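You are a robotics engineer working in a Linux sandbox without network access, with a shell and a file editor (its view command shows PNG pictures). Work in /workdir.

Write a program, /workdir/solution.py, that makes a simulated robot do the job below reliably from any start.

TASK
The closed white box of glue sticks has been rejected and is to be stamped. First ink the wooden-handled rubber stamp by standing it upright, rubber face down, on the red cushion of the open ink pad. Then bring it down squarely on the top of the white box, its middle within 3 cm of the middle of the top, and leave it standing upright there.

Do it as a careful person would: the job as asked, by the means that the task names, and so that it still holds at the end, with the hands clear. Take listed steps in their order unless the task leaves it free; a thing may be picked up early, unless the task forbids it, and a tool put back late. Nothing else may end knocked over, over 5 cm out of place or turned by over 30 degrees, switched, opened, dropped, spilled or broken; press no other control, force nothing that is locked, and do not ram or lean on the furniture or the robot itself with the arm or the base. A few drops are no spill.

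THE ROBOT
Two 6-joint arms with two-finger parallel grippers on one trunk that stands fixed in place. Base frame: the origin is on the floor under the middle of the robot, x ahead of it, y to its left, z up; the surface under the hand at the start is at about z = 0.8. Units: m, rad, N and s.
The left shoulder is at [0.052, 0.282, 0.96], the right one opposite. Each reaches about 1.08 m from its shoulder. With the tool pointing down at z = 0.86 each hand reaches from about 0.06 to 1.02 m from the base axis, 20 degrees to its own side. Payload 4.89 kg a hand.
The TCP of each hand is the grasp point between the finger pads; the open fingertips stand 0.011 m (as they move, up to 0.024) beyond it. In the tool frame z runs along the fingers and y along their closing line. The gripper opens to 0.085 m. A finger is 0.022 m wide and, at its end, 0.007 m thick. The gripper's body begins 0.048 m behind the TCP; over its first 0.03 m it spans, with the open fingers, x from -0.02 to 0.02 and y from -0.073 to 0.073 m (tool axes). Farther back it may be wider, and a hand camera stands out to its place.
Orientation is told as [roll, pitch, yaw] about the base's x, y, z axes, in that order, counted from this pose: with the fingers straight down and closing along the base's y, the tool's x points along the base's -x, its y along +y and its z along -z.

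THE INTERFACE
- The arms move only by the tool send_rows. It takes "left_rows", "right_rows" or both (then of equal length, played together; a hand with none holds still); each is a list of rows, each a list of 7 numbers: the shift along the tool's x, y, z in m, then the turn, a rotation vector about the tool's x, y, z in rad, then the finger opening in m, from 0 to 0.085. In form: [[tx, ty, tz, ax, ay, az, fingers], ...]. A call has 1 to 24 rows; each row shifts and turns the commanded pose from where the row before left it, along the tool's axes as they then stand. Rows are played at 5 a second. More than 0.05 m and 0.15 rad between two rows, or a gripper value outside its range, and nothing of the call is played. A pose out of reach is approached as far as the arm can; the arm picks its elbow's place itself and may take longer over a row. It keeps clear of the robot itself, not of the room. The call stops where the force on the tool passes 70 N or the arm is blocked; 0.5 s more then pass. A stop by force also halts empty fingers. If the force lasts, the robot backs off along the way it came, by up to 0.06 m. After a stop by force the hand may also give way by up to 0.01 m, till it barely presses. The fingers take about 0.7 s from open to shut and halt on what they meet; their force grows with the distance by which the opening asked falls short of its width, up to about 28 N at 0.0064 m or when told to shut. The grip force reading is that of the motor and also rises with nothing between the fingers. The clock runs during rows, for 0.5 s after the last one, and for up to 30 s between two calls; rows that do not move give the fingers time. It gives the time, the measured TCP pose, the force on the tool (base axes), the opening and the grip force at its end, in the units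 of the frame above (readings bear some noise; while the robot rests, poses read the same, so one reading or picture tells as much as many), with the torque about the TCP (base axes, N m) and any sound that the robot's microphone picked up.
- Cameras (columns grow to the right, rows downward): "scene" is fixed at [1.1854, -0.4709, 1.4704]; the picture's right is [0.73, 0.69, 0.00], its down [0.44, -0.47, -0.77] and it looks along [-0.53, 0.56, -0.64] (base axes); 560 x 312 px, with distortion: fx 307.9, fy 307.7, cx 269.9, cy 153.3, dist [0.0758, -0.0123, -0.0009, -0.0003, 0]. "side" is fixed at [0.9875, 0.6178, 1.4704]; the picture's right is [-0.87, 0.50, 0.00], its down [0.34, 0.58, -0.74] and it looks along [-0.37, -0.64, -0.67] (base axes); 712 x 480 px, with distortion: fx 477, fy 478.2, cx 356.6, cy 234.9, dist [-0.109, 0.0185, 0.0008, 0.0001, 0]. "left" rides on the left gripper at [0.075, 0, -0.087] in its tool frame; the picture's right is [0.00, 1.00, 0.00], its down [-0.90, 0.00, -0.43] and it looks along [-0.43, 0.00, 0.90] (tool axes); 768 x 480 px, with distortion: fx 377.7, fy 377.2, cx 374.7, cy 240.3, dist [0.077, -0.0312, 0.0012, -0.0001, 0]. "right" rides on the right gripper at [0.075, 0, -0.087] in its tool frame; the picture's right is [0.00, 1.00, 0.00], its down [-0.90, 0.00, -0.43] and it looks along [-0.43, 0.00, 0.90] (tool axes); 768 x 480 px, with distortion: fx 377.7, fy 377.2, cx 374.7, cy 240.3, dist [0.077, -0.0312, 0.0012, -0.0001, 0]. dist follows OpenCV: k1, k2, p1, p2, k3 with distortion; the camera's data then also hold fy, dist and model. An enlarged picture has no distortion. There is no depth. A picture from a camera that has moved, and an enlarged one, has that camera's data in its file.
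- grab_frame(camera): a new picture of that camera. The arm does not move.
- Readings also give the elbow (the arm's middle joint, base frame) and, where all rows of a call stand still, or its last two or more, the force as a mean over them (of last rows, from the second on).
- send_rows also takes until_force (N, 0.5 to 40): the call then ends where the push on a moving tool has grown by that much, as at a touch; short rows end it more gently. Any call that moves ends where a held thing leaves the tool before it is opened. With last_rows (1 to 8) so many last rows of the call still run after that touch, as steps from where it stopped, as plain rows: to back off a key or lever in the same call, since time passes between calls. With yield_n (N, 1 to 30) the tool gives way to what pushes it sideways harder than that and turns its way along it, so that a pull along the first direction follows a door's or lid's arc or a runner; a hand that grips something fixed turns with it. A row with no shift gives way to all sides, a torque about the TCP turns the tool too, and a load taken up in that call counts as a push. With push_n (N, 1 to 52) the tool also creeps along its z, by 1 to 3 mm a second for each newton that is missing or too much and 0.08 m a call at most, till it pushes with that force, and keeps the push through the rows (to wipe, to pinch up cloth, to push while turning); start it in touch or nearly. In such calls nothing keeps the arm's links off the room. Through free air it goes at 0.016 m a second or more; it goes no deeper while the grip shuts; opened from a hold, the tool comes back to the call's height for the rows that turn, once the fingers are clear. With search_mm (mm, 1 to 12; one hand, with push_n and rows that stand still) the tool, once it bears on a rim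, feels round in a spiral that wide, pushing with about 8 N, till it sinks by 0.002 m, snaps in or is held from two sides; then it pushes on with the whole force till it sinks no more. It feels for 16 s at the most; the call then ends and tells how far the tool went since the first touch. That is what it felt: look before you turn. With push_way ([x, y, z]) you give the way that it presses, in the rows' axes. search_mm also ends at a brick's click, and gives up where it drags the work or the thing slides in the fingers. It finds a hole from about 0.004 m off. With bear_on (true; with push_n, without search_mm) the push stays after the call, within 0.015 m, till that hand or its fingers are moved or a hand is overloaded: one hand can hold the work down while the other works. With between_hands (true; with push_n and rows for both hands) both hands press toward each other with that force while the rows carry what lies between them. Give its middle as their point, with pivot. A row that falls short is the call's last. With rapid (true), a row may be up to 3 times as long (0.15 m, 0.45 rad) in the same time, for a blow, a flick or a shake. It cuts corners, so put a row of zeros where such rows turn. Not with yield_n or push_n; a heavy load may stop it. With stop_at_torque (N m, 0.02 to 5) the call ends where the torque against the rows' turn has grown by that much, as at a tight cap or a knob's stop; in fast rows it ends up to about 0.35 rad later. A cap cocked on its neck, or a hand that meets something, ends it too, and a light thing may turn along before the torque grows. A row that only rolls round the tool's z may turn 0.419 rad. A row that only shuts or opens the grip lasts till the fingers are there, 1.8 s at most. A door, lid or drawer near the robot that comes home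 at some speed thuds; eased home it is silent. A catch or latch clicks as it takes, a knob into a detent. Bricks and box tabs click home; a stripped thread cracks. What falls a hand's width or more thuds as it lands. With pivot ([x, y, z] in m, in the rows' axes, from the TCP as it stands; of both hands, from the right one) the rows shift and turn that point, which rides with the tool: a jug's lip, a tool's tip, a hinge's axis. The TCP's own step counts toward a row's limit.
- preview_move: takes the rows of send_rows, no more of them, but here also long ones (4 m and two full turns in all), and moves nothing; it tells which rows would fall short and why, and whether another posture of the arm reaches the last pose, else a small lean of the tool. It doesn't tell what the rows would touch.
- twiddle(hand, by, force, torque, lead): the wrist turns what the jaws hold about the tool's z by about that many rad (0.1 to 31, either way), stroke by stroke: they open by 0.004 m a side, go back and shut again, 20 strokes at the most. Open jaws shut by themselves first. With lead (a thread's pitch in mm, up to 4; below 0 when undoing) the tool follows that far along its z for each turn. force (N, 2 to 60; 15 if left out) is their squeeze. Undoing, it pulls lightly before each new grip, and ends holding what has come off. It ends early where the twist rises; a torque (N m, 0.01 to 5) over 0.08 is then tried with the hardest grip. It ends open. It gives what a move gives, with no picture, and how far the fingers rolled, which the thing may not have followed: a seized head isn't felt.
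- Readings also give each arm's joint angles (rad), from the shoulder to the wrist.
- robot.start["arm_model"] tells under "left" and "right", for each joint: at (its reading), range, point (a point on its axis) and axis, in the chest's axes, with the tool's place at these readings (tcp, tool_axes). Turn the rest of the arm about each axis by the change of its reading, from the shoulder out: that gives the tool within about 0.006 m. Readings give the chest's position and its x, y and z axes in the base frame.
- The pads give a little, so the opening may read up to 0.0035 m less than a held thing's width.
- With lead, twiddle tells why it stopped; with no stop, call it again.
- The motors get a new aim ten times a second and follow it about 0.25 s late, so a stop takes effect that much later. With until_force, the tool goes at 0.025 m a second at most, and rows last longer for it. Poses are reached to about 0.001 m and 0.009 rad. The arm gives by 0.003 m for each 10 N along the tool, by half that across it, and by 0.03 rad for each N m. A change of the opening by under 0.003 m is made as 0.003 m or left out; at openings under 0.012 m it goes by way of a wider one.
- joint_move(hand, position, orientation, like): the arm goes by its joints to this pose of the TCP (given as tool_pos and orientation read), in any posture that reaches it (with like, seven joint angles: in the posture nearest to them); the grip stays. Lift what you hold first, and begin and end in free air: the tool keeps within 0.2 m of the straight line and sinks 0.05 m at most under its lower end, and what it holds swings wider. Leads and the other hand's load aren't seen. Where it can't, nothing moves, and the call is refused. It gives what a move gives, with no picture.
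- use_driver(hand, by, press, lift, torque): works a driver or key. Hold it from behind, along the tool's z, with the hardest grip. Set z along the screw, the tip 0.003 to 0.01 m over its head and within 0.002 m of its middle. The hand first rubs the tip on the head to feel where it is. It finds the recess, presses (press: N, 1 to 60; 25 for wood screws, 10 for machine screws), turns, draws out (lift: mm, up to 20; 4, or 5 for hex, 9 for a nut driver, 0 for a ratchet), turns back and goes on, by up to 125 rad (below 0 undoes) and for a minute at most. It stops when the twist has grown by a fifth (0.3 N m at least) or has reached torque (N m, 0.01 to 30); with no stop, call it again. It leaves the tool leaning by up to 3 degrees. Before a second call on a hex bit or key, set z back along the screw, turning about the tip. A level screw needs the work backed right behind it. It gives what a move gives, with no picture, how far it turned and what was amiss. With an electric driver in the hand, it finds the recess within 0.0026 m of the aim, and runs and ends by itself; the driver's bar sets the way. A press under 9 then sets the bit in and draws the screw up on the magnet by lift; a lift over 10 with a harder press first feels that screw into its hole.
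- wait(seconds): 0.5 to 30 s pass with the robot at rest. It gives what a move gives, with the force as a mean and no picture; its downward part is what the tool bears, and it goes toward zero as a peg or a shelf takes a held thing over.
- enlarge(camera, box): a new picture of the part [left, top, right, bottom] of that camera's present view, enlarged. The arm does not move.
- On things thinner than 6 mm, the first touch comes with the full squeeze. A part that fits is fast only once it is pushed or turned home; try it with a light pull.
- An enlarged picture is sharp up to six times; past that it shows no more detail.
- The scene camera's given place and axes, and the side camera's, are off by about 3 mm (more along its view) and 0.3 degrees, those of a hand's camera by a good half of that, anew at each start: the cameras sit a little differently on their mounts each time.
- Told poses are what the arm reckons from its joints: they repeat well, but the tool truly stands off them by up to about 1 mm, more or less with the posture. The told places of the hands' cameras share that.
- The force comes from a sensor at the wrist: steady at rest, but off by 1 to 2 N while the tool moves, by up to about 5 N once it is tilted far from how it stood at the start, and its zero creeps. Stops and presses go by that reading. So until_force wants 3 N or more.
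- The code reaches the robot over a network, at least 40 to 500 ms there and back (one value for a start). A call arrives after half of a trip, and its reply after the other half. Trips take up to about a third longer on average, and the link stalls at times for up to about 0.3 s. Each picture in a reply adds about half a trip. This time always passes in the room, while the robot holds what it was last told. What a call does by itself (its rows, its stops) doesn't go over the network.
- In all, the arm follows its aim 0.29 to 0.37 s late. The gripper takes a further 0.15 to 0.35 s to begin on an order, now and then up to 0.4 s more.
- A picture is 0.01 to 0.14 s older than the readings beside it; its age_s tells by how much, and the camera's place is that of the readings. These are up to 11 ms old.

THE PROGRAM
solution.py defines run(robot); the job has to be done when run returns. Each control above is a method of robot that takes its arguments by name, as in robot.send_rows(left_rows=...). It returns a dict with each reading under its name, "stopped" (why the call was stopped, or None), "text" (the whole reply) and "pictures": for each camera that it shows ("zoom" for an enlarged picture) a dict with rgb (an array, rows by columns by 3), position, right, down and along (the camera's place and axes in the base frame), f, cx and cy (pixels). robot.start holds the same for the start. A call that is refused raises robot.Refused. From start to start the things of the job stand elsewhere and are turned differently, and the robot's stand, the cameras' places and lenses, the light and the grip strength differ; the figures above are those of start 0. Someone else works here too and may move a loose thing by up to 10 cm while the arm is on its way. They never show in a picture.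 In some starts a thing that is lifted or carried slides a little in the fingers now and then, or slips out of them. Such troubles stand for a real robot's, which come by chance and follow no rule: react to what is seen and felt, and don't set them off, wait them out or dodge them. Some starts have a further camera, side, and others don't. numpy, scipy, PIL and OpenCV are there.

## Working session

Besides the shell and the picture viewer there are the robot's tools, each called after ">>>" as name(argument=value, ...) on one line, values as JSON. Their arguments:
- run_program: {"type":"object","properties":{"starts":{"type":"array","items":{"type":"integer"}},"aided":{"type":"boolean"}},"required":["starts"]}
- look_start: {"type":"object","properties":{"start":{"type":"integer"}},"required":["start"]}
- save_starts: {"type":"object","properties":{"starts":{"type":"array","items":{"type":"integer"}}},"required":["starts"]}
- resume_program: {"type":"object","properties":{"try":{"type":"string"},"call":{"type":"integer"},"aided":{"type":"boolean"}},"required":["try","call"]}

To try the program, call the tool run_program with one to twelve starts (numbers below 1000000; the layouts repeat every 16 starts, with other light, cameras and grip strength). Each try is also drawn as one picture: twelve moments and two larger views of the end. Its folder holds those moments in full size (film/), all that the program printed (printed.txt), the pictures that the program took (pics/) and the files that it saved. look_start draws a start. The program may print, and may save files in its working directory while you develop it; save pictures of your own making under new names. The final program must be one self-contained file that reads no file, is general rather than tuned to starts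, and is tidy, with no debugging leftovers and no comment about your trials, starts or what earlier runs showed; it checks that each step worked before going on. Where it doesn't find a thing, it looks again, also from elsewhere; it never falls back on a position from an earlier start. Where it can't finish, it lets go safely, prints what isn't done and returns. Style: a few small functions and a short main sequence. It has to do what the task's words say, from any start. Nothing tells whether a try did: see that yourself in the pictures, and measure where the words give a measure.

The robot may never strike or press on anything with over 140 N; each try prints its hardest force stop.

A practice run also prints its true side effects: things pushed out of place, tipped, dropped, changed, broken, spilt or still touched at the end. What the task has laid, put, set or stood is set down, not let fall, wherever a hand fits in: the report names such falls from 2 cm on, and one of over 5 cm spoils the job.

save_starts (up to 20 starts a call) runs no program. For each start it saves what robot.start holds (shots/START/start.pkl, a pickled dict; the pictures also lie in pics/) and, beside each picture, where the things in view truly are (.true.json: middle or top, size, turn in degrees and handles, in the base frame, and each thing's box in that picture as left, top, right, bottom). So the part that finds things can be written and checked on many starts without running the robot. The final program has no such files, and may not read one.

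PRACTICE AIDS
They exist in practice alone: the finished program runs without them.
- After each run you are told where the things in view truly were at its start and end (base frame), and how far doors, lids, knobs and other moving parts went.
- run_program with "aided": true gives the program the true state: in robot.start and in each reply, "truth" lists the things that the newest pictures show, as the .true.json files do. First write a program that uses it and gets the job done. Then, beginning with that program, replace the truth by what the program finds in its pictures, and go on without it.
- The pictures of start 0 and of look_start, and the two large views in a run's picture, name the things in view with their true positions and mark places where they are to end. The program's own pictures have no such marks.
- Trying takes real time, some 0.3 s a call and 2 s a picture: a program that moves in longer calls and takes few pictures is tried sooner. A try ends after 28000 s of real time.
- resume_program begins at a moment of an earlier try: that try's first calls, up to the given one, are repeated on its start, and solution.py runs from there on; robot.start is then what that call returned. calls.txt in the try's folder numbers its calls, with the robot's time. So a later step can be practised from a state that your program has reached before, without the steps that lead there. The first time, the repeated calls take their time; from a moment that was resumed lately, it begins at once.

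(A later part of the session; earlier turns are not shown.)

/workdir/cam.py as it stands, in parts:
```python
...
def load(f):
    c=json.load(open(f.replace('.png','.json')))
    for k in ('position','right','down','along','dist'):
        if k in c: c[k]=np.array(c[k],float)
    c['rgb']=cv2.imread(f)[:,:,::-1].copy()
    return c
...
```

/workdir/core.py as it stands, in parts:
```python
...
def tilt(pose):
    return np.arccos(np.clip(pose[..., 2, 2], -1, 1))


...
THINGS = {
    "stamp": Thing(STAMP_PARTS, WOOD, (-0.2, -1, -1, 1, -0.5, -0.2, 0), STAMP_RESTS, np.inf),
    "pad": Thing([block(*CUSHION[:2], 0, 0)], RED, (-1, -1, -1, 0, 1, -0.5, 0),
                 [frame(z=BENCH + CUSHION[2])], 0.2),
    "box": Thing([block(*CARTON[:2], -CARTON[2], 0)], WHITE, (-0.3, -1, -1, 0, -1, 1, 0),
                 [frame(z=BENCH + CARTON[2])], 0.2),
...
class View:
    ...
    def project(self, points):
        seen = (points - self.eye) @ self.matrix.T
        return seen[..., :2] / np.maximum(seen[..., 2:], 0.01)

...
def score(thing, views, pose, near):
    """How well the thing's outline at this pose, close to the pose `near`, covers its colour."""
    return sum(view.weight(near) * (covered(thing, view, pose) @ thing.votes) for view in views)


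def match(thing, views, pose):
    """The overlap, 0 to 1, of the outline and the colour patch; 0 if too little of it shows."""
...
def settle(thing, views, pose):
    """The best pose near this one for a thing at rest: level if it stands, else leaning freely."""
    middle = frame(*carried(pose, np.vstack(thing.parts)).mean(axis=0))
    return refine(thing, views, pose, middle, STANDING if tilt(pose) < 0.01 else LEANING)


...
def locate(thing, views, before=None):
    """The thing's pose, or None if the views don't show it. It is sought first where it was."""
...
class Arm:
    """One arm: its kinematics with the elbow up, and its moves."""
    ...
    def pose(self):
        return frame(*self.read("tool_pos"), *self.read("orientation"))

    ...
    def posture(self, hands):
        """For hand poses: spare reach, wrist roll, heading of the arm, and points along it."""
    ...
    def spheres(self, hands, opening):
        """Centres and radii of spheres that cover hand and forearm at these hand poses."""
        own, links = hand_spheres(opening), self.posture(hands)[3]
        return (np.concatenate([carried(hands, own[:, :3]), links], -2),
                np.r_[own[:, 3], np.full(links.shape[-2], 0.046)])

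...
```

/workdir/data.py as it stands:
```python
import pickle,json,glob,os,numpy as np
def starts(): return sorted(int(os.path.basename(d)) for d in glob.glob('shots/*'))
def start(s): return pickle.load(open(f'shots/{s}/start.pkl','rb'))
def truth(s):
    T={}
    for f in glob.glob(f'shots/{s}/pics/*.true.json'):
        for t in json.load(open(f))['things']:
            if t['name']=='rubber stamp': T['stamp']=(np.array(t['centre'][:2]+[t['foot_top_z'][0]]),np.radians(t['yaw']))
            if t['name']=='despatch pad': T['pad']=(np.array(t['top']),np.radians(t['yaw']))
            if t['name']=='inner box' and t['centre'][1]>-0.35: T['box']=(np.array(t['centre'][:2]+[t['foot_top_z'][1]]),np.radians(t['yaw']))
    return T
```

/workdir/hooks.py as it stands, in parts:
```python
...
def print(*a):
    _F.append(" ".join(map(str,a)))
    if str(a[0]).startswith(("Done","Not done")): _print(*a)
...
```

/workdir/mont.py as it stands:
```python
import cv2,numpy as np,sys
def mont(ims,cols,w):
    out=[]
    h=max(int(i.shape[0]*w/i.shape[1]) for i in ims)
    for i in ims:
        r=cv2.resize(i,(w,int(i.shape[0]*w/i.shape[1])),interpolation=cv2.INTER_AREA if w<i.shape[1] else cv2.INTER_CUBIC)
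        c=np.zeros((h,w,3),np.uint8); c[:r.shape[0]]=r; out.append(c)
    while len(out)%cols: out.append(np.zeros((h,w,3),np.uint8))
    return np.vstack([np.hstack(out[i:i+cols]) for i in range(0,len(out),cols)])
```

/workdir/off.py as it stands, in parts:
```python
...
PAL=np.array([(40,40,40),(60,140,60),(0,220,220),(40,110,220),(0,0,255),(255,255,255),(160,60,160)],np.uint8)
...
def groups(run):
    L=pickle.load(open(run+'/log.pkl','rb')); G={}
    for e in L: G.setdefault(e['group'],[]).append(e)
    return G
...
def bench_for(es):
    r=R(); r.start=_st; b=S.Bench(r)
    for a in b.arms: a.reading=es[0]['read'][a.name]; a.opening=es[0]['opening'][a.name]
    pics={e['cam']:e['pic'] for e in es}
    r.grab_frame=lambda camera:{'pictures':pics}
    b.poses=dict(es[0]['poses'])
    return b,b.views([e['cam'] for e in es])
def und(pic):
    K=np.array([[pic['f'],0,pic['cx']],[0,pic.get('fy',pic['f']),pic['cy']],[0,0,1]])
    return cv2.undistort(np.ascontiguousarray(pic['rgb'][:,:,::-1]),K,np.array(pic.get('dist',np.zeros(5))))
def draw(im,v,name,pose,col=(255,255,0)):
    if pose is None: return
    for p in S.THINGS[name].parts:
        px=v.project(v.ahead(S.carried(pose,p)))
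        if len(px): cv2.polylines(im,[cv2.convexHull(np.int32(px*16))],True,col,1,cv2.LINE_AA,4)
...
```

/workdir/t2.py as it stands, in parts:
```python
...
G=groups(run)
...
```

```bash
cd /workdir && cut -c1-260 runs/015_start4828/dev.txt | grep -v 'TEXT\| pad   (\| box   (' ; echo; grep 'PLAN\|STEP\|STICKS\|stamp\|HELD' runs/015_start4812/dev.txt | cut -c1-250
```

```text
  #1 t=4.3 r n=17  pos [0.6599, -0.38, 1.2196] ori [0.002, -0.52, 0.751] F [-0.1, -0.3, -1.9] w 0.0851 el 1.50 j6 -1.04  Q [-0.346, 0.019, 0.0, 1.501, 1.773, 1.114, -1.038]
STICKS [([0.882, 0.43, 0.852], 66.0), ([0.89, 0.375, 0.852], 66.0), ([0.844, 0.54, 0.852], 75.0)]
  #2 t=8.6 l n=17  pos [0.6599, 0.3801, 1.2198] ori [0.0, -0.52, -0.747] F [-1.0, -0.9, -1.7] w 0.0851 el 1.50 j6 -1.03  Q [-0.346, 0.017, 0.0, 1.504, 1.778, 1.114, -1.031]
   g1 stamp (0.8951 0.2141 0.8000 yaw 90.2 tilt 0.0) m=0.79 0.9s ERR [-1.9  1.1  0. ] mm yaw 0.2 truetilt 0
PLAN pad stage 0 left hold (0, 0, 0.061) 0.032 cost 4.61 pick [ 0.895  0.214  0.856  0.    -0.698 -0.524] put [ 1.081  0.185  0.87  -0.    -0.698 -0.199] slack [0.199 0.012] room [0.032 0.026] 0.0s
STICKS [([0.899, 0.485, 0.852], 27.0), ([0.858, 0.595, 0.852], 75.0), ([0.874, 0.65, 0.852], 30.0)]
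  #7 t=15.3 l n=16  pos [0.8501, 0.2395, 0.9172] ori [-0.003, -0.7, -0.524] F [-1.6, -0.2, -1.1] w 0.0605 el 1.58 j6 -0.46  Q [-0.049, 0.672, 0.0, 1.585, 2.869, 1.211, -0.459]
   g2 stamp (0.8951 0.2137 0.8000 yaw 91.7 tilt 0.0) m=0.86 0.0s ERR [-1.9  0.7  0. ] mm yaw 1.7 truetilt 0
  #10 t=18.9 l n=8 {'until_force': 10} pos [0.8782, 0.2228, 0.8793] ori [0.005, -0.693, -0.531] F [-1.2, -0.6, -1.6] w 0.0605 el 1.49 j6 -0.44  Q [-0.021, 0.785, 0.0, 1.487, 2.892, 1.234, -0.44]
   g3 stamp (0.8946 0.2142 0.8000 yaw 92.2 tilt 0.0) m=0.86 0.0s ERR [-2.4  1.2  0. ] mm yaw 2.2 truetilt 0
  #13 t=21.6 l n=5 {'until_force': 10} pos [0.8947, 0.2144, 0.8558] ori [-0.005, -0.698, -0.515] F [-1.4, -0.1, -1.4] w 0.0605 el 1.43 j6 -0.42  Q [-0.009, 0.855, 0.0, 1.426, 2.908, 1.239, -0.417]
   g4 stamp (0.8964 0.2132 0.8000 yaw 93.1 tilt 0.0) m=0.84 0.0s ERR [-0.6  0.2  0. ] mm yaw 3.1 truetilt 0
  #16 t=23.4 l n=3 {'until_force': 10} pos [0.8966, 0.2134, 0.856] ori [0.002, -0.705, -0.527] F [-1.6, -0.9, -1.8] w 0.0605 el 1.42 j6 -0.43  Q [-0.009, 0.86, 0.0, 1.422, 2.915, 1.234, -0.426]
  #17 t=25.9 l n=2  pos [0.8966, 0.2135, 0.856] ori [0.002, -0.705, -0.529] F [-1.6, -0.7, -1.7] w 0.0308 el 1.42 j6 -0.43  Q [-0.009, 0.86, 0.0, 1.422, 2.915, 1.234, -0.426]
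STEP take True
  #18 t=31.3 l n=22  pos [1.081, 0.1861, 0.8987] ori [0.005, -0.703, -0.258] F [-1.5, -0.9, -1.5] w 0.0308 el 0.33 j6 -0.14  Q [0.07, 1.34, 0.0, 0.325, 2.361, 1.454, -0.145]
   g5 HELD* (1.0837 0.1850 0.8394 yaw 106.3 tilt 0.7) m=0.90 (0.83) ERR [ 1.8 -1.5 -3.6] mm yaw 0.3 truetilt 0 | prior ERR [-1.1 -0.2 -0.3] mm yaw 2.7 truetilt 0
  #21 t=33.6 l n=5  pos [1.0767, 0.1869, 0.8887] ori [-0.007, -0.705, -0.202] F [-1.1, -1.1, -1.4] w 0.0308 el 0.39 j6 -0.10  Q [0.077, 1.321, 0.0, 0.393, 2.416, 1.482, -0.096]
   g6 HELD  (1.0802 0.1849 0.8289 yaw 108.8 tilt 0.2) m=0.91 (0.90) ERR [ 2.3 -1.1 -4.1] mm yaw 0.8 truetilt 0 
  #24 t=38.4 l n=22 {'until_force': 4} pos [1.0773, 0.1865, 0.8703] ori [-0.005, -0.705, -0.203] F [-1.2, -1.3, 0.0] w 0.0308 el 0.40 j6 -0.10 stopped in row 18 (left hand): the force on the tool changed by as much as was asked; the commanded pose now l Q [0.0
STEP touch True
   g7 HELD  (1.0810 0.1846 0.8126 yaw 108.8 tilt 1.3) m=0.94 (0.92) ERR [ 3.9 -1.4 -1.4] mm yaw 0.8 truetilt 0 
STEP put True
  #27 t=40.8 l n=6 {'push_n': 8.0} pos [1.0771, 0.1862, 0.8701] ori [0.002, -0.711, -0.208] F [-0.6, -2.3, 7.5] w 0.0308 el 0.41 j6 -0.10  Q [0.077, 1.34, 0.0, 0.407, 2.452, 1.487, -0.099]
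STEP press True
  #28 t=42.9 l n=2  pos [1.077, 0.1862, 0.8702] ori [0.002, -0.711, -0.208] F [-1.6, -1.2, -0.6] w 0.0599 el 0.41 j6 -0.10  Q [0.077, 1.339, 0.0, 0.41, 2.456, 1.487, -0.099]
  #29 t=45.3 l n=8  pos [1.0266, 0.1971, 0.9245] ori [-0.012, -0.707, -0.199] F [-1.3, -1.2, -2.2] w 0.0599 el 0.81 j6 -0.10  Q [0.066, 1.073, 0.0, 0.805, 2.581, 1.473, -0.101]
  #30 t=50.4 l n=21  pos [0.6594, 0.3796, 1.2195] ori [-0.002, -0.521, -0.745] F [-0.1, -1.1, -1.7] w 0.0599 el 1.51 j6 -1.03  Q [-0.346, 0.016, 0.0, 1.506, 1.778, 1.112, -1.031]
   g8 stamp (1.0773 0.1863 0.8140 yaw 112.9 tilt 0.0) m=0.85 0.0s ERR [-0.7  0.3  0. ] mm yaw 4.9 truetilt 0
STEP stands_on True
PLAN box stage 0 left hold (0, 0, 0.061) 0.032 cost 4.78 pick [ 1.077  0.186  0.87  -0.    -0.873  0.   ] put [ 0.947 -0.137  0.916  0.    -0.873 -0.594] slack [0.028 0.03 ] room [0.019 0.042] 0.0s
  #35 t=56.8 l n=20  pos [1.0162, 0.1867, 0.9208] ori [0.009, -0.876, -0.009] F [-2.6, -1.1, -0.6] w 0.0599 el 0.93 j6 0.08  Q [0.127, 1.072, 0.0, 0.93, 2.873, 1.672, 0.077]
   g9 stamp (1.0782 0.1859 0.8140 yaw 113.0 tilt 0.0) m=0.87 0.0s ERR [ 0.2 -0.1  0. ] mm yaw 5.0 truetilt 0
  #38 t=60.4 l n=8 {'until_force': 10} pos [1.0542, 0.1852, 0.8895] ori [-0.004, -0.873, 0.002] F [-1.9, -1.4, -0.7] w 0.0599 el 0.70 j6 0.08  Q [0.122, 1.222, 0.0, 0.705, 2.796, 1.662, 0.08]
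   g10 stamp (1.0799 0.1854 0.8140 yaw 116.3 tilt 0.0) m=0.82 0.0s ERR [ 1.9 -0.6  0. ] mm yaw 8.3 truetilt 0
  #41 t=63.3 l n=6 {'until_force': 10} pos [1.0802, 0.1864, 0.8698] ori [-0.004, -0.873, 0.002] F [-1.7, -0.7, -0.9] w 0.0599 el 0.50 j6 0.08  Q [0.117, 1.347, 0.0, 0.496, 2.712, 1.658, 0.077]
   g11 stamp (1.0592 0.1923 0.8242 yaw 99.2 tilt 108.7) m=0.76 1.4s ERR [ 17.7  11.5 -41.3] mm yaw -8.8 truetilt 0
STEP take False
  #44 t=66.2 l n=2  pos [1.0802, 0.1863, 0.8699] ori [-0.004, -0.873, 0.002] F [-1.8, -0.9, -0.8] w 0.0599 el 0.50 j6 0.08  Q [0.117, 1.347, 0.0, 0.497, 2.714, 1.658, 0.077]
  #45 t=68.6 l n=8  pos [1.0195, 0.186, 0.9218] ori [-0.004, -0.873, 0.002] F [-1.4, -1.1, -1.1] w 0.0599 el 0.91 j6 0.08  Q [0.126, 1.08, 0.0, 0.911, 2.859, 1.665, 0.082]
  #46 t=73.8 l n=21  pos [0.6604, 0.3786, 1.2207] ori [0.002, -0.518, -0.747] F [-0.3, -1.3, -1.8] w 0.0599 el 1.50 j6 -1.03  Q [-0.342, 0.019, 0.0, 1.501, 1.78, 1.117, -1.026]
   g12 stamp (1.0773 0.1863 0.8140 yaw 113.0 tilt 0.0) m=0.84 1.1s ERR [-0.7  0.3  0. ] mm yaw 5.0 truetilt 0
PLAN box stage 0 left hold (0, 0, 0.061) 0.032 cost 6.71 pick [ 1.077  0.186  0.87  -0.    -0.873 -0.524] put [ 0.947 -0.137  0.916  0.    -0.873 -0.596] slack [0.029 0.03 ] room [0.007 0.042] 0.0s
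  #51 t=81.2 l n=20  pos [1.0231, 0.2163, 0.9211] ori [0.002, -0.869, -0.531] F [-1.8, -1.0, -1.6] w 0.0599 el 0.93 j6 -0.38  Q [-0.03, 1.063, 0.0, 0.929, 2.779, 1.155, -0.384]
   g13 stamp (1.0781 0.1851 0.8140 yaw 109.9 tilt 0.0) m=0.87 0.0s ERR [ 0.1 -0.9  0. ] mm yaw 1.9 truetilt 0
  #54 t=84.9 l n=8 {'until_force': 10} pos [1.0581, 0.1961, 0.8886] ori [-0.01, -0.873, -0.511] F [-1.7, -0.7, -1.8] w 0.0599 el 0.70 j6 -0.35  Q [-0.003, 1.22, 0.0, 0.7, 2.719, 1.173, -0.351]
   g14 stamp (1.0789 0.1845 0.8140 yaw 110.9 tilt 0.0) m=0.82 0.0s ERR [ 0.9 -1.5  0. ] mm yaw 2.9 truetilt 0
STICKS [([0.887, 0.428, 0.853], -17.0)]
  #57 t=87.7 l n=6 {'until_force': 10} pos [1.0792, 0.184, 0.8801] ori [0.016, -0.883, -0.534] F [-2.1, -0.8, -2.2] w 0.0599 el 0.51 j6 -0.35  Q [0.01, 1.325, 0.0, 0.513, 2.655, 1.19, -0.347]
   g15 stamp (1.0807 0.1838 0.8140 yaw 113.7 tilt 0.0) m=0.81 0.0s ERR [ 2.7 -2.2  0. ] mm yaw 5.7 truetilt 0
STICKS [([0.889, 0.428, 0.854], -15.0)]
  #60 t=89.8 l n=4 {'until_force': 10} pos [1.0809, 0.1831, 0.8782] ori [0.011, -0.878, -0.534] F [-1.8, -1.1, -1.9] w 0.0599 el 0.48 j6 -0.35  Q [0.01, 1.34, 0.0, 0.485, 2.635, 1.187, -0.349]
STICKS [([0.887, 0.43, 0.853], 5.0)]
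  #61 t=91.5 l n=2  pos [1.0813, 0.1835, 0.8789] ori [0.011, -0.878, -0.536] F [3.3, -3.3, 23.4] w 0.0308 el 0.48 j6 -0.35  Q [0.01, 1.339, 0.0, 0.485, 2.63, 1.185, -0.354]
STEP take True
STICKS [([0.883, 0.429, 0.852], 49.0)]
  #62 t=95.3 l n=14  pos [1.0292, 0.0597, 0.9374] ori [-0.009, -0.86, -0.552] F [-0.9, -0.9, -2.5] w 0.0308 el 0.61 j6 -0.27  Q [0.154, 1.196, 0.0, 0.614, 2.628, 1.264, -0.269]
   g16 HELD* (1.0240 0.0589 0.8719 yaw 111.7 tilt 4.1) m=0.87 (0.80) ERR [ 2.8 -1.9 -1.2] mm yaw 5.7 truetilt 3 | prior ERR [ 4.  -1.  -0.5] mm yaw 5.9 truetilt 3
  #65 t=99.8 l n=15  pos [0.9481, -0.1362, 0.9556] ori [0.066, -0.921, -0.66] F [-1.5, -0.9, -2.6] w 0.0308 el 0.56 j6 -0.16  Q [0.398, 1.225, 0.0, 0.555, 2.695, 1.428, -0.159]
   g17 HELD  (0.9476 -0.1373 0.8894 yaw 107.8 tilt 0.2) m=0.93 (0.91) ERR [ 2.7 -3.2 -1.6] mm yaw 4.8 truetilt 4 
   g17 pad   None m=0.00 0.2s 
  #68 t=102.1 l n=4  pos [0.9477, -0.1361, 0.9414] ori [0.065, -0.92, -0.642] F [-1.2, -0.9, -2.0] w 0.0304 el 0.56 j6 -0.15  Q [0.401, 1.239, 0.0, 0.564, 2.717, 1.443, -0.147]
   g18 HELD* (0.9447 -0.1404 0.8758 yaw 111.1 tilt 4.0) m=0.95 (0.87) ERR [ 4.  -3.  -1.3] mm yaw 8.1 truetilt 6 | prior ERR [ 4.3 -1.1 -1.8] mm yaw 5.8 truetilt 6
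   g18 pad   None m=0.00 0.2s 
  #71 t=105.8 l n=11  pos [0.9466, -0.1348, 0.9411] ori [0.168, -0.944, -0.765] F [-1.4, -1.5, -2.7] w 0.0304 el 0.60 j6 -0.21  Q [0.401, 1.232, 0.0, 0.6, 2.78, 1.443, -0.211]
   g19 HELD  (0.9473 -0.1372 0.8748 yaw 108.1 tilt 0.5) m=0.95 (0.94) ERR [ 3.6 -4.1 -2.2] mm yaw 8.1 truetilt 6 
   g19 pad   None m=0.00 0.2s 
  #74 t=110.2 l n=22 {'until_force': 4} pos [0.9457, -0.135, 0.9267] ori [0.168, -0.943, -0.763] F [-1.0, -1.2, -1.9] w 0.0304 el 0.61 j6 -0.21 stopped in row 15 (left hand): the force on the tool changed by as much as was asked; the commanded pose now l Q [0.
STEP touch True
   g20 HELD  (0.9466 -0.1370 0.8618 yaw 105.7 tilt 0.9) m=0.95 (0.94) ERR [ 4.1 -4.4 -1.2] mm yaw 5.7 truetilt 5 
   g20 pad   None m=0.00 0.2s 
STEP put True
  #77 t=112.9 l n=6 {'push_n': 8.0} pos [0.9456, -0.1355, 0.9239] ori [0.195, -0.949, -0.787] F [-0.9, -2.0, 6.6] w 0.0304 el 0.61 j6 -0.22  Q [0.403, 1.251, 0.0, 0.613, 2.82, 1.452, -0.222]
STEP press True
  #78 t=115.1 l n=2  pos [0.9456, -0.1354, 0.9232] ori [0.197, -0.947, -0.791] F [-1.4, -1.3, -2.5] w 0.0599 el 0.61 j6 -0.22  Q [0.405, 1.251, 0.0, 0.614, 2.822, 1.454, -0.223]
  #79 t=117.4 l n=8  pos [0.8905, -0.1009, 0.964] ori [0.177, -0.949, -0.773] F [-1.3, -1.6, -2.6] w 0.0599 el 1.01 j6 -0.22  Q [0.389, 1.002, 0.0, 1.011, 2.965, 1.435, -0.222]
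  #80 t=121.0 l n=13  pos [0.7749, 0.139, 1.0936] ori [0.092, -0.733, -0.764] F [-0.8, -1.3, -2.2] w 0.0599 el 1.58 j6 -0.52  Q [0.087, 0.372, 0.0, 1.578, 2.613, 1.218, -0.518]
  #81 t=124.3 l n=13  pos [0.6597, 0.3789, 1.2222] ori [0.0, -0.518, -0.749] F [-0.4, -1.3, -1.8] w 0.0599 el 1.50 j6 -1.03  Q [-0.342, 0.017, 0.0, 1.497, 1.773, 1.115, -1.031]
   g21 stamp (0.9410 -0.1327 0.8600 yaw 102.7 tilt 0.0) m=0.87 0.1s ERR [-1.  -0.7  0. ] mm yaw 2.7 truetilt 0
STEP stands_on False
PLAN box stage 0 right hold (0, 0, 0.061) 0.031 cost 0.50 pick [ 0.941 -0.133  0.916 -0.    -0.349  0.262] put [ 0.959 -0.146  0.916  0.    -0.349  0.087] slack [0.063 0.048] room [0.041 0.041] 0.2s
  #86 t=129.9 r n=17  pos [0.9139, -0.1403, 0.991] ori [0.0, -0.351, 0.264] F [0.0, -1.1, -0.8] w 0.0592 el 0.85 j6 -0.10  Q [0.157, 0.86, 0.0, 0.846, 2.056, 1.534, -0.099]
   g22 stamp (0.9420 -0.1327 0.8600 yaw 100.6 tilt 0.0) m=0.94 0.0s ERR [-0.  -0.7  0. ] mm yaw 0.6 truetilt 0
  #89 t=133.6 r n=8 {'until_force': 10} pos [0.9323, -0.1349, 0.9443] ori [0.0, -0.351, 0.264] F [-0.8, -1.4, -0.7] w 0.0592 el 0.81 j6 -0.10  Q [0.161, 0.946, 0.0, 0.81, 2.103, 1.536, -0.096]
   g23 stamp (0.9433 -0.1326 0.8600 yaw 99.1 tilt 0.0) m=0.93 0.0s ERR [ 1.3 -0.6  0. ] mm yaw -0.9 truetilt 0
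  #92 t=136.4 r n=6 {'until_force': 10} pos [0.9431, -0.1331, 0.9162] ori [0.002, -0.342, 0.253] F [-0.1, -0.8, -0.1] w 0.0592 el 0.77 j6 -0.09  Q [0.161, 1.004, 0.0, 0.766, 2.11, 1.538, -0.087]
   g24 stamp (0.9433 -0.1324 0.8600 yaw 99.2 tilt 0.0) m=0.91 0.0s ERR [ 1.3 -0.4  0. ] mm yaw -0.8 truetilt 0
  #95 t=138.7 r n=2  pos [0.943, -0.133, 0.9162] ori [0.002, -0.342, 0.253] F [0.1, -1.1, -0.1] w 0.0304 el 0.77 j6 -0.09  Q [0.161, 1.004, 0.0, 0.766, 2.11, 1.538, -0.087]
STEP take True
  #96 t=140.9 r n=6  pos [0.9584, -0.1472, 0.9463] ori [0.002, -0.342, 0.143] F [-0.9, -0.5, -1.2] w 0.0304 el 0.64 j6 0.01  Q [0.152, 1.028, 0.0, 0.642, 2.012, 1.573, 0.007]
   g25 HELD* (0.9549 -0.1480 0.8913 yaw 92.6 tilt 1.4) m=0.96 (0.91) ERR [-1.2 -0.9  1.3] mm yaw -0.4 truetilt 0 | prior ERR [1.8 0.3 0.1] mm yaw -0.1 truetilt 0
  #99 t=143.0 r n=4  pos [0.9609, -0.1449, 0.93] ori [-0.002, -0.37, 0.145] F [-0.2, -0.1, -0.8] w 0.0301 el 0.69 j6 0.01  Q [0.155, 1.03, 0.0, 0.695, 2.094, 1.576, 0.009]
   g26 HELD  (0.9581 -0.1462 0.8756 yaw 93.0 tilt 0.2) m=0.96 (0.96) ERR [-2.  -1.1  1.6] mm yaw -0.0 truetilt 2 
  #102 t=147.3 r n=23 {'until_force': 4} pos [0.9609, -0.1452, 0.9163] ori [0.0, -0.368, 0.145] F [0.4, -1.0, -0.2] w 0.0301 el 0.71 j6 0.01 stopped in row 15 (right hand): the force on the tool changed by as much as was asked; the commanded pose now  Q [0.154
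STEP touch True
   g27 HELD  (0.9572 -0.1462 0.8619 yaw 93.3 tilt 0.1) m=0.97 (0.96) ERR [-2.9 -1.3  1.9] mm yaw 0.3 truetilt 1 
STEP put True
  #105 t=149.8 r n=6 {'push_n': 8.0} pos [0.9614, -0.145, 0.9152] ori [0.0, -0.374, 0.145] F [-2.9, -0.7, 8.6] w 0.0304 el 0.72 j6 0.01  Q [0.154, 1.04, 0.0, 0.716, 2.128, 1.574, 0.009]
STEP press True
  #106 t=151.9 r n=2  pos [0.9613, -0.145, 0.9153] ori [0.002, -0.374, 0.145] F [-0.1, -0.1, -0.2] w 0.0596 el 0.72 j6 0.01  Q [0.154, 1.038, 0.0, 0.716, 2.128, 1.573, 0.009]
  #107 t=154.2 r n=8  pos [0.9331, -0.1489, 0.9851] ori [0.002, -0.374, 0.145] F [-0.3, -0.9, -1.7] w 0.0596 el 0.79 j6 0.01  Q [0.155, 0.904, 0.0, 0.791, 2.068, 1.574, 0.009]
  #108 t=158.8 r n=18  pos [0.6606, -0.3793, 1.2219] ori [0.002, -0.515, 0.746] F [0.7, -1.0, -1.8] w 0.0596 el 1.49 j6 -1.03  Q [-0.342, 0.023, 0.0, 1.491, 1.768, 1.119, -1.03]
   g28 stamp (0.9591 -0.1461 0.8600 yaw 88.0 tilt 0.0) m=0.87 0.1s ERR [ 0.1 -1.1  0. ] mm yaw -5.0 truetilt 0
STEP stands_on True
Done: the stamp is inked and stands on the white box.

STICKS [([0.89, 0.375, 0.852], 66.0), ([0.882, 0.43, 0.852], 66.0), ([0.844, 0.54, 0.852], 75.0), ([0.898, 0.485, 0.852], 27.0)]
   g1 stamp (0.8953 0.2145 0.8000 yaw 85.9 tilt 0.0) m=0.86 1.3s ERR [-1.7  1.5  0. ] mm yaw -4.1 truetilt 0
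PLAN pad stage 0 left hold (0, 0, 0.061) 0.032 cost 3.77 pick [ 0.895  0.214  0.856  0.    -0.785 -0.785] put [ 1.077  0.185  0.87  -0.    -0.785 -0.415] slack [0.194 0.025] room [0.022 0.026] 0.0s
STICKS [([0.858, 0.595, 0.852], 75.0), ([0.874, 0.65, 0.852], 30.0)]
   g2 stamp (0.8963 0.2147 0.8000 yaw 90.0 tilt 0.0) m=0.89 0.0s ERR [-0.7  1.7  0. ] mm yaw -0.0 truetilt 0
   g3 stamp (0.8959 0.2144 0.8000 yaw 90.7 tilt 0.0) m=0.89 0.0s ERR [-1.1  1.4  0. ] mm yaw 0.7 truetilt 0
   g4 stamp (0.8958 0.2144 0.8000 yaw 91.1 tilt 0.0) m=0.87 0.0s ERR [-1.2  1.4  0. ] mm yaw 1.1 truetilt 0
STEP take True
   g5 HELD  (1.0792 0.1846 0.8423 yaw 106.2 tilt 0.6) m=0.89 (0.87) ERR [-0.   0.3 -0.7] mm yaw 0.2 truetilt 0 
   g6 HELD  (1.0772 0.1850 0.8297 yaw 106.8 tilt 0.1) m=0.90 (0.89) ERR [ 0.2 -0.9 -0.3] mm yaw -0.2 truetilt 1 
STEP touch True
   g7 HELD  (1.0777 0.1852 0.8146 yaw 106.2 tilt 1.7) m=0.86 (0.85) ERR [ 2.2 -0.8  0.5] mm yaw -0.8 truetilt 1 
STEP put True
STEP press True
   g8 stamp (1.0727 0.1871 0.8140 yaw 104.8 tilt 0.0) m=0.81 0.0s ERR [-3.3  2.1  0. ] mm yaw -2.2 truetilt 0
STEP stands_on True
PLAN box stage 0 left hold (0, 0, 0.061) 0.031 cost 4.87 pick [ 1.073  0.187  0.87  -0.    -0.873  0.   ] put [ 0.946 -0.134  0.916 -0.    -0.873 -0.454] slack [0.033 0.03 ] room [0.017 0.042] 0.0s
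   g9 stamp (1.0779 0.1856 0.8140 yaw 107.4 tilt 0.0) m=0.83 0.0s ERR [1.9 0.6 0. ] mm yaw 0.4 truetilt 0
   g10 stamp (1.0765 0.1858 0.8140 yaw 107.9 tilt 0.0) m=0.82 0.0s ERR [0.5 0.8 0. ] mm yaw 0.9 truetilt 0
   g11 stamp (1.0487 0.1897 0.8234 yaw 86.6 tilt 87.6) m=0.77 1.6s ERR [ 11.6   2.6 -28. ] mm yaw -20.4 truetilt 0
STEP take False
   g12 stamp (1.0727 0.1870 0.8140 yaw 107.8 tilt 0.0) m=0.81 1.4s ERR [-3.3  2.   0. ] mm yaw 0.8 truetilt 0
PLAN box stage 0 left hold (0, 0, 0.061) 0.031 cost 7.53 pick [ 1.073  0.187  0.87   0.    -0.785 -0.524] put [ 0.946 -0.136  0.916 -0.    -0.785 -0.502] slack [0.026 0.021] room [0.004 0.042] 0.0s
   g13 stamp (1.0753 0.1859 0.8140 yaw 103.8 tilt 0.0) m=0.86 0.0s ERR [-0.7  0.9  0. ] mm yaw -3.2 truetilt 0
   g14 stamp (1.0760 0.1855 0.8140 yaw 105.8 tilt 0.0) m=0.84 0.0s ERR [0.  0.5 0. ] mm yaw -1.2 truetilt 0
   g15 stamp (1.0790 0.1837 0.8140 yaw 99.8 tilt 0.0) m=0.81 0.0s ERR [ 3.  -1.3  0. ] mm yaw -7.2 truetilt 0
STEP take True
   g16 HELD* (0.9450 -0.1349 0.8881 yaw 114.4 tilt 0.7) m=0.92 (0.85) ERR [ 2.5 -0.9 -1.9] mm yaw -0.6 truetilt 0 | prior ERR [ 3.2 -1.2 -0.9] mm yaw -6.2 truetilt 0
   g17 HELD  (0.9455 -0.1347 0.8757 yaw 110.4 tilt 0.7) m=0.93 (0.91) ERR [ 1.8 -1.  -1.3] mm yaw 0.4 truetilt 1 
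STEP touch True
   g18 HELD  (0.9440 -0.1345 0.8597 yaw 110.3 tilt 1.6) m=0.92 (0.92) ERR [ 1.8 -0.2 -0.3] mm yaw 0.3 truetilt 0 
STEP put True
STEP press True
   g19 stamp (0.9398 -0.1315 0.8600 yaw 107.9 tilt 0.0) m=0.89 0.0s ERR [-3.2  2.5  0. ] mm yaw -2.1 truetilt 0
STEP stands_on True
Done: the stamp is inked and stands on the white box.
```

```bash
cd /workdir && python - <<'EOF'
import pickle,glob,numpy as np
s=pickle.load(open(sorted(glob.glob('shots/*/start.pkl'))[0],'rb'))
for k,v in s['arm_model']['left'].items(): print(k,v)
print(s['chest position'])
EOF
ls shots | head -50; cat shots/12/*scene*.true.json 2>/dev/null | head -60
```

```text
at [0.05376, -0.11257, 0.0, 1.70152, 1.58511, 1.56957, 0.05515]
range [[-2.96706, 2.96706], [-1.65806, 1.95477], [0.0, 0.0], [0.03491, 2.86234], [-1.15192, 4.76475], [-2.96706, 2.96706], [-3.05433, 3.05433]]
point [[0.06, 0.42, 0.0], [0.0526, 0.2822, 0.0], [0.0526, 0.2822, 0.0], [0.012, 0.4156, 0.4223], [0.4033, 0.3945, 0.4152], [0.3965, 0.2677, 0.4152], [0.496, 0.2622, 0.3148]]
axis [[0.0, 0.0, -1.0], [0.0537, 0.9986, 0.0], [0.0, 0.0, 0.0], [0.0537, 0.9986, 0.0], [-0.0537, -0.9986, 0.0], [0.9985, -0.0537, -0.0039], [0.004, 0.001, 1.0]]
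slides [False, False, False, False, False, False, False]
tcp [0.4954, 0.2621, 0.1727]
tool_axes [[-1.0, -0.0014, 0.004], [-0.0014, 1.0, -0.001], [-0.004, -0.001, -1.0]]
[0.0001, -0.0001, 0.9601]
0
1
10
100036
100037
100038
100039
100040
100041
100042
100043
100044
100045
100046
100047
100048
100049
100050
100051
100052
100053
100054
100055
11
12
13
14
15
16
17
18
19
2
20
21
22
23
24
25
26
27
28
29
3
30
31
32
33
34
35
```

```bash
cd /workdir && cat t3.py; python t3.py runs/015_start4828:11 runs/015_start4812:11 runs/015_start4828:15; python - <<'EOF'
import pickle,numpy as np,core
from core import *
log=pickle.load(open('runs/015_start4828/log.pkl','rb'))
base=pickle.load(open('shots/12/start.pkl','rb'))
class R: start=base
a=Arm(R,'left')
for g in (7,11,14,15):
    e=[e for e in log if e['group']==g][0]; a.reading=e['read']['left']
    reach,roll,head,pts=a.posture(a.pose)
    print(g,a.pose[:3,3],'end',pts[3].round(4),'corner',pts[1].round(4),'heading',head.round(3),'elbow',pts[-1].round(3),a.reading['left_elbow'],a.reading['left_joint angles'])
EOF
```

```text
from hb import *
import sys
ims=[]
for a in sys.argv[1:]:
    run,g=a.split(':'); G=groups('runs/'+run); es=G[int(g)]; b,vs=bench_for(es)
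    hand=[e for e in es if 'hand' in e]; i=['left','right'].index(hand[0]['hand'])
    arm=b.arms[i]; arm.grasp=hand[0]['grasp']; p=arm.pose@inv(arm.grasp); S.check_grasp(arm,vs); q=arm.pose@inv(arm.grasp)
    c=np.array(es[-1]['truth']['stamp']['centre']); e,v=es[i],vs[i]
    im=und(e['pic']); lab=PAL[v.colours]
    draw(lab,v,'stamp',p); draw(lab,v,'stamp',q,(255,0,0)); draw(im,v,'stamp',p)
    (x,y),d=v.project(c),(c-v.eye)@v.matrix[2]; r=int(max(0.055*v.focal/max(d,0.05),30))
    M=np.array([[190/r,0,190-x*190/r],[0,190/r,190-y*190/r]])
    ims+=[cv2.warpAffine(im,M,(380,380),flags=cv2.INTER_CUBIC),cv2.warpAffine(lab,M,(380,380),flags=cv2.INTER_LINEAR)]
cv2.imwrite('v/a.png',mont(ims,4,380))
7 [1.0773 0.1865 0.8703] end [0.8576 0.3588 0.9905] corner [0.8474 0.2252 0.9905] heading -0.076 elbow [0.472 0.388 1.057] [0.4719, 0.3819, 1.0571] [0.077, 1.34, 0.0, 0.401, 2.443, 1.482, -0.098]
11 [1.0802 0.1864 0.8698] end [0.846  0.3276 0.9492] corner [0.8303 0.1945 0.9492] heading -0.117 elbow [0.471 0.372 1.056] [0.4709, 0.3651, 1.0538] [0.117, 1.347, 0.0, 0.496, 2.712, 1.658, 0.077]
14 [1.0581 0.1961 0.8886] end [0.8271 0.4228 0.9726] corner [0.8276 0.2888 0.9726] heading 0.004 elbow [0.459 0.421 1.107] [0.459, 0.4141, 1.1061] [-0.003, 1.22, 0.0, 0.7, 2.719, 1.173, -0.351]
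15 [1.0792 0.184  0.8801] end [0.8491 0.4108 0.9611] corner [0.8476 0.2768 0.9611] heading -0.012 elbow [0.471 0.415 1.066] [0.4721, 0.4081, 1.063] [0.01, 1.325, 0.0, 0.513, 2.655, 1.19, -0.347]Traceback (most recent call last):
  File "/workdir/t3.py", line 5, in <module>
    run,g=a.split(':'); G=groups('runs/'+run); es=G[int(g)]; b,vs=bench_for(es)
                          ~~~~~~^^^^^^^^^^^^^
  File "/workdir/off.py", line 7, in groups
    L=pickle.load(open(run+'/log.pkl','rb')); G={}
                  ~~~~^^^^^^^^^^^^^^^^^^^^^
FileNotFoundError: [Errno 2] No such file or directory: 'runs/runs/015_start4828/log.pkl'
```

View /workdir/v/a.png

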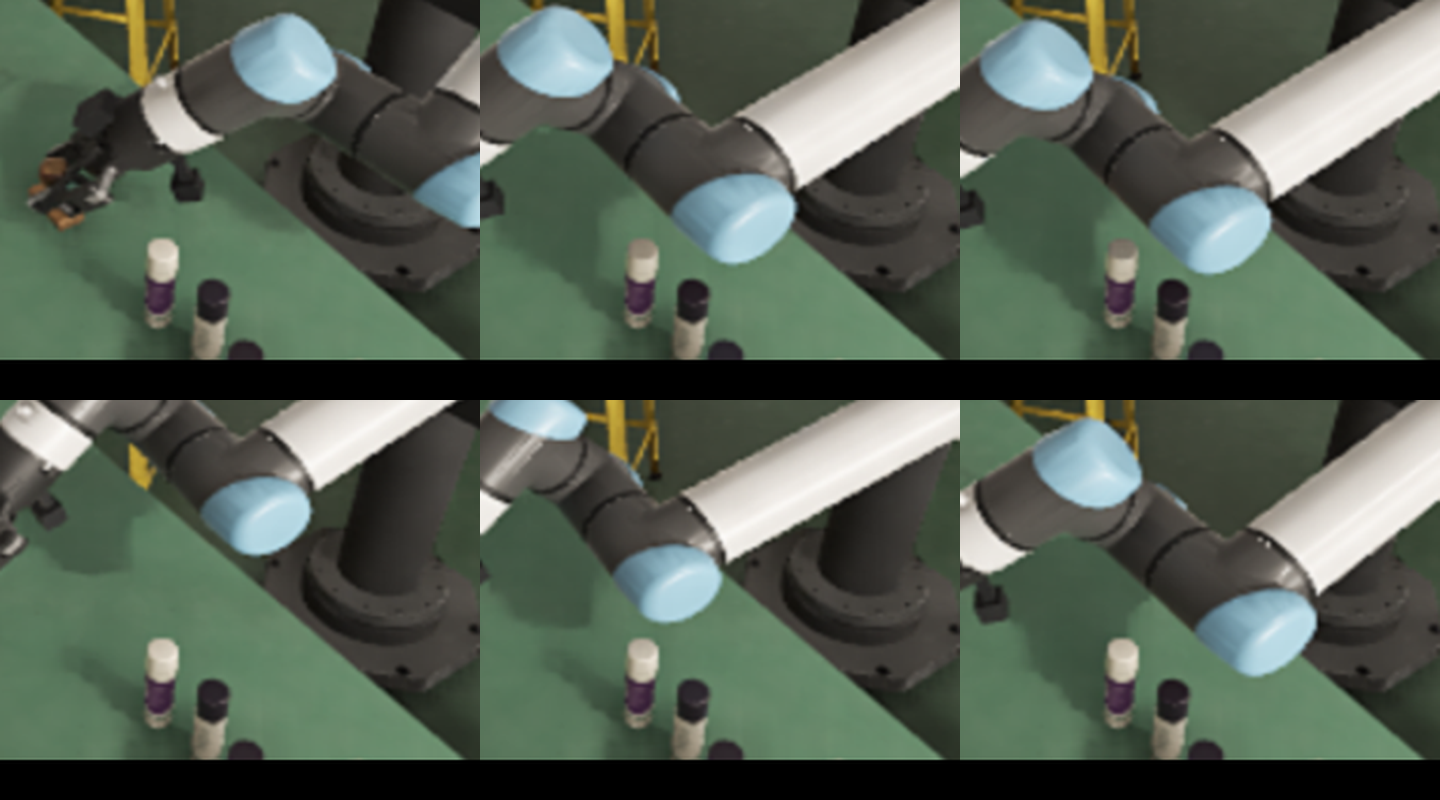

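```bash
cd /workdir && cat off.py t2.py; cat > t13.py <<'EOF'
from off import *
import sys
ims=[]
for a in sys.argv[1:]:
    run,g=a.split(':'); G=groups('runs/'+run); es=G[int(g)]; b,vs=bench_for(es)
    th=S.THINGS['stamp']; before=es[0]['poses']['stamp']
    near=S.settle(th,vs,before); p=S.locate(th,vs,before)
    print(a,'near m',S.match(th,vs,near),'merit',S.score(th,vs,near,near),'| found m',S.match(th,vs,p),S.score(th,vs,p,p),'tilt',S.tilt(p))
    c=np.array(es[-1]['truth']['stamp']['centre'])
    for e,v in zip(es,vs):
        im=und(e['pic']); lab=PAL[v.colours]
        draw(lab,v,'stamp',near); draw(lab,v,'stamp',p,(255,0,0)); draw(im,v,'stamp',near)
        (x,y),d=v.project(c),(c-v.eye)@v.matrix[2]; r=int(max(0.065*v.focal/max(d,0.05),30))
        M=np.array([[190/r,0,190-x*190/r],[0,190/r,190-y*190/r]])
        ims+=[cv2.warpAffine(im,M,(380,380),flags=cv2.INTER_CUBIC),cv2.warpAffine(lab,M,(380,380),flags=cv2.INTER_LINEAR)]
cv2.imwrite('v/a.png',mont(ims,4,380))
EOF
python t13.py 015_start4828:11 015_start4812:11
```

```text
import pickle, importlib, sys, numpy as np, cv2, glob
import core as S
from mont import mont
PAL=np.array([(40,40,40),(60,140,60),(0,220,220),(40,110,220),(0,0,255),(255,255,255),(160,60,160)],np.uint8)
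class R: pass
def groups(run):
    L=pickle.load(open(run+'/log.pkl','rb')); G={}
    for e in L: G.setdefault(e['group'],[]).append(e)
    return G
import data
_st=data.start(0)
def bench_for(es):
    r=R(); r.start=_st; b=S.Bench(r)
    for a in b.arms: a.reading=es[0]['read'][a.name]; a.opening=es[0]['opening'][a.name]
    pics={e['cam']:e['pic'] for e in es}
    r.grab_frame=lambda camera:{'pictures':pics}
    b.poses=dict(es[0]['poses'])
    return b,b.views([e['cam'] for e in es])
def und(pic):
    K=np.array([[pic['f'],0,pic['cx']],[0,pic.get('fy',pic['f']),pic['cy']],[0,0,1]])
    return cv2.undistort(np.ascontiguousarray(pic['rgb'][:,:,::-1]),K,np.array(pic.get('dist',np.zeros(5))))
def draw(im,v,name,pose,col=(255,255,0)):
    if pose is None: return
    for p in S.THINGS[name].parts:
        px=v.project(v.ahead(S.carried(pose,p)))
        if len(px): cv2.polylines(im,[cv2.convexHull(np.int32(px*16))],True,col,1,cv2.LINE_AA,4)
def truepose(t,name):
    if name=='pad': return S.frame(*t['top'],yaw=np.radians(t['yaw']))
    if name=='box': return S.frame(*t['centre'][:2],t['foot_top_z'][1],yaw=np.radians(t['yaw']))
    return S.frame(*t['centre'],yaw=np.radians(t['yaw']))@S.frame(z=-0.039)
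def hmap(b):
    solid=b.distances<0
    h=(solid*np.arange(solid.shape[2])).max(2)
    im=cv2.applyColorMap(np.uint8(h*24),cv2.COLORMAP_JET); im[h==0]=0
    im=cv2.resize(im,None,fx=5,fy=5,interpolation=cv2.INTER_NEAREST)
    for n,p in b.poses.items():
        for part in S.THINGS[n].parts:
            q=(S.carried(p,part)[:,:2]-S.WORK_AREA[0])/0.01*5+2
            cv2.polylines(im,[cv2.convexHull(np.int32(q[:,::-1]))],True,(255,255,255),1)
    return im
from hb import *
import sys
ims=[]
run,name=sys.argv[1:3]
G=groups(run)
for g in map(int,sys.argv[3:]):
    es=G[g]; b,vs=bench_for(es); T=S.THINGS[name]
    p=b.poses.get(name); q=S.locate(T,vs,p); r=S.settle(T,vs,p)
    for n,x in (('prior',p),('refined',r),('located',q)):
        if x is not None: print(g,n,x[:3,3].round(4),'yaw %.1f match %.2f merit %.3g'%(np.degrees(np.arctan2(x[1,0],x[0,0])),S.match(T,vs,x),S.score(T,vs,x,p)))
    for e,v in zip(es,vs):
        im=und(e['pic']); lab=PAL[v.colours]
        draw(lab,v,name,p)
        if q is not None: draw(lab,v,name,q,(255,0,0))
        ims+=[im,lab]
cv2.imwrite('v/a.png',mont(ims,2,700))
015_start4828:11 near m 0.7715229977231809 merit 0.007717522741005766 | found m 0.7647518309314139 0.011226247116269492 tilt 1.8971101999641593
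015_start4812:11 near m 0.7747775155352276 merit 0.009349916047124174 | found m 0.7724543621278048 0.011331991948119763 tilt 1.5297800028617796
```

View /workdir/v/a.png

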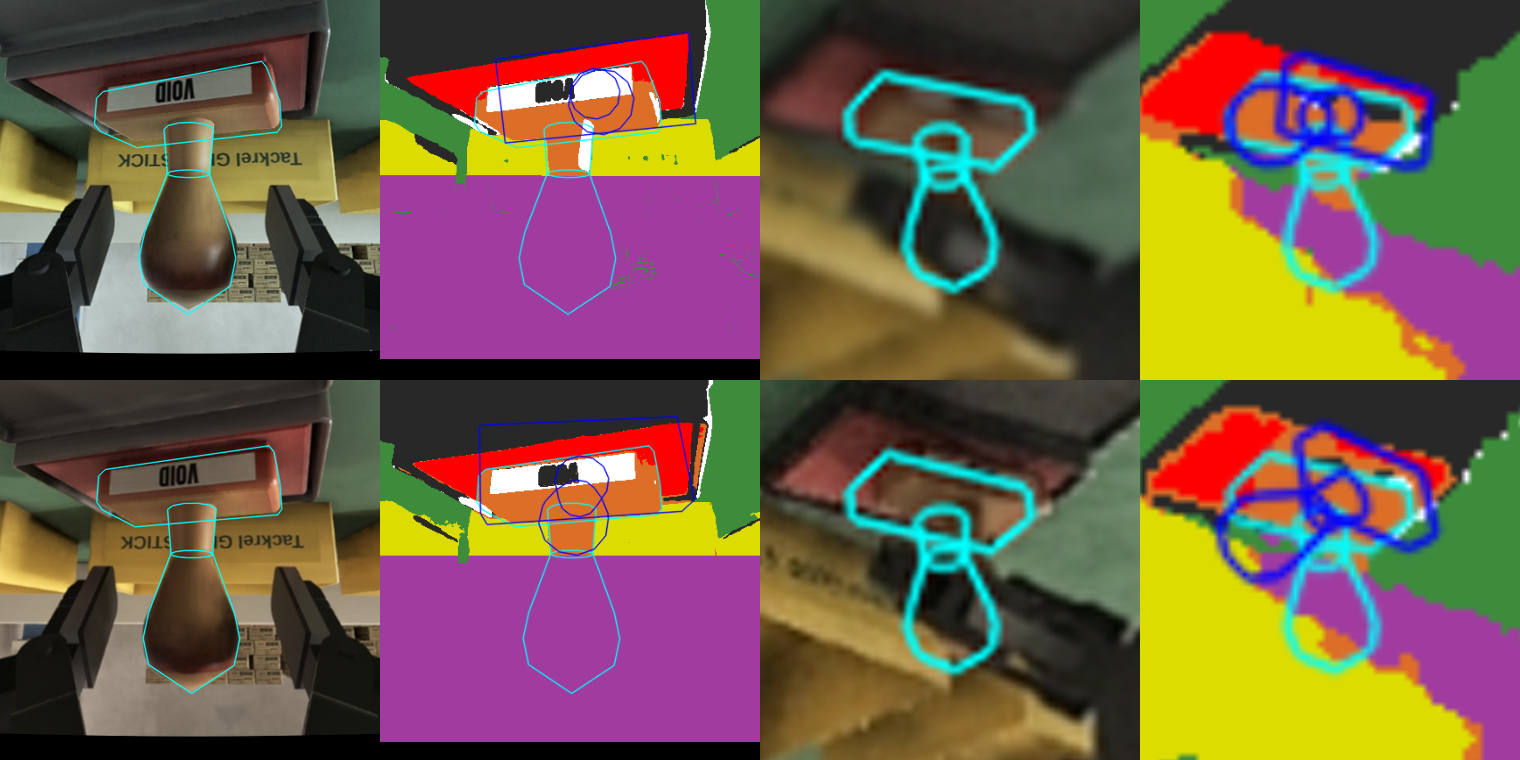

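```bash
cd /workdir && cat > t14.py <<'EOF'
from off import *
import sys
ims=[]
for a in sys.argv[1:]:
    run,g,cam,side=a.split(':'); G=groups('runs/'+run); es=G[int(g)]; b,vs=bench_for(es)
    e,v=[(e,v) for e,v in zip(es,vs) if e['cam']==cam][0]
    arm=b.arms[int(side)]; im=cv2.resize(und(e['pic']),None,fx=2,fy=2,interpolation=cv2.INTER_CUBIC)
    im=np.uint8(255*(im/255)**0.6)
    for c,r in zip(*arm.spheres(arm.pose,arm.width)):
        if (c-v.eye)@v.matrix[2]>r+.02:
            px=v.project(c+r*S.BALL*1.02)*2+0.5; cv2.polylines(im,[cv2.convexHull(np.int32(px*16))],True,(0,255,255),1,cv2.LINE_AA,4)
    ims.append(im)
cv2.imwrite('v/a.png',ims[0] if len(ims)==1 else mont(ims,2,800))
EOF
python t14.py 015_start4828:15:right:0
```

```text
(no output)
```

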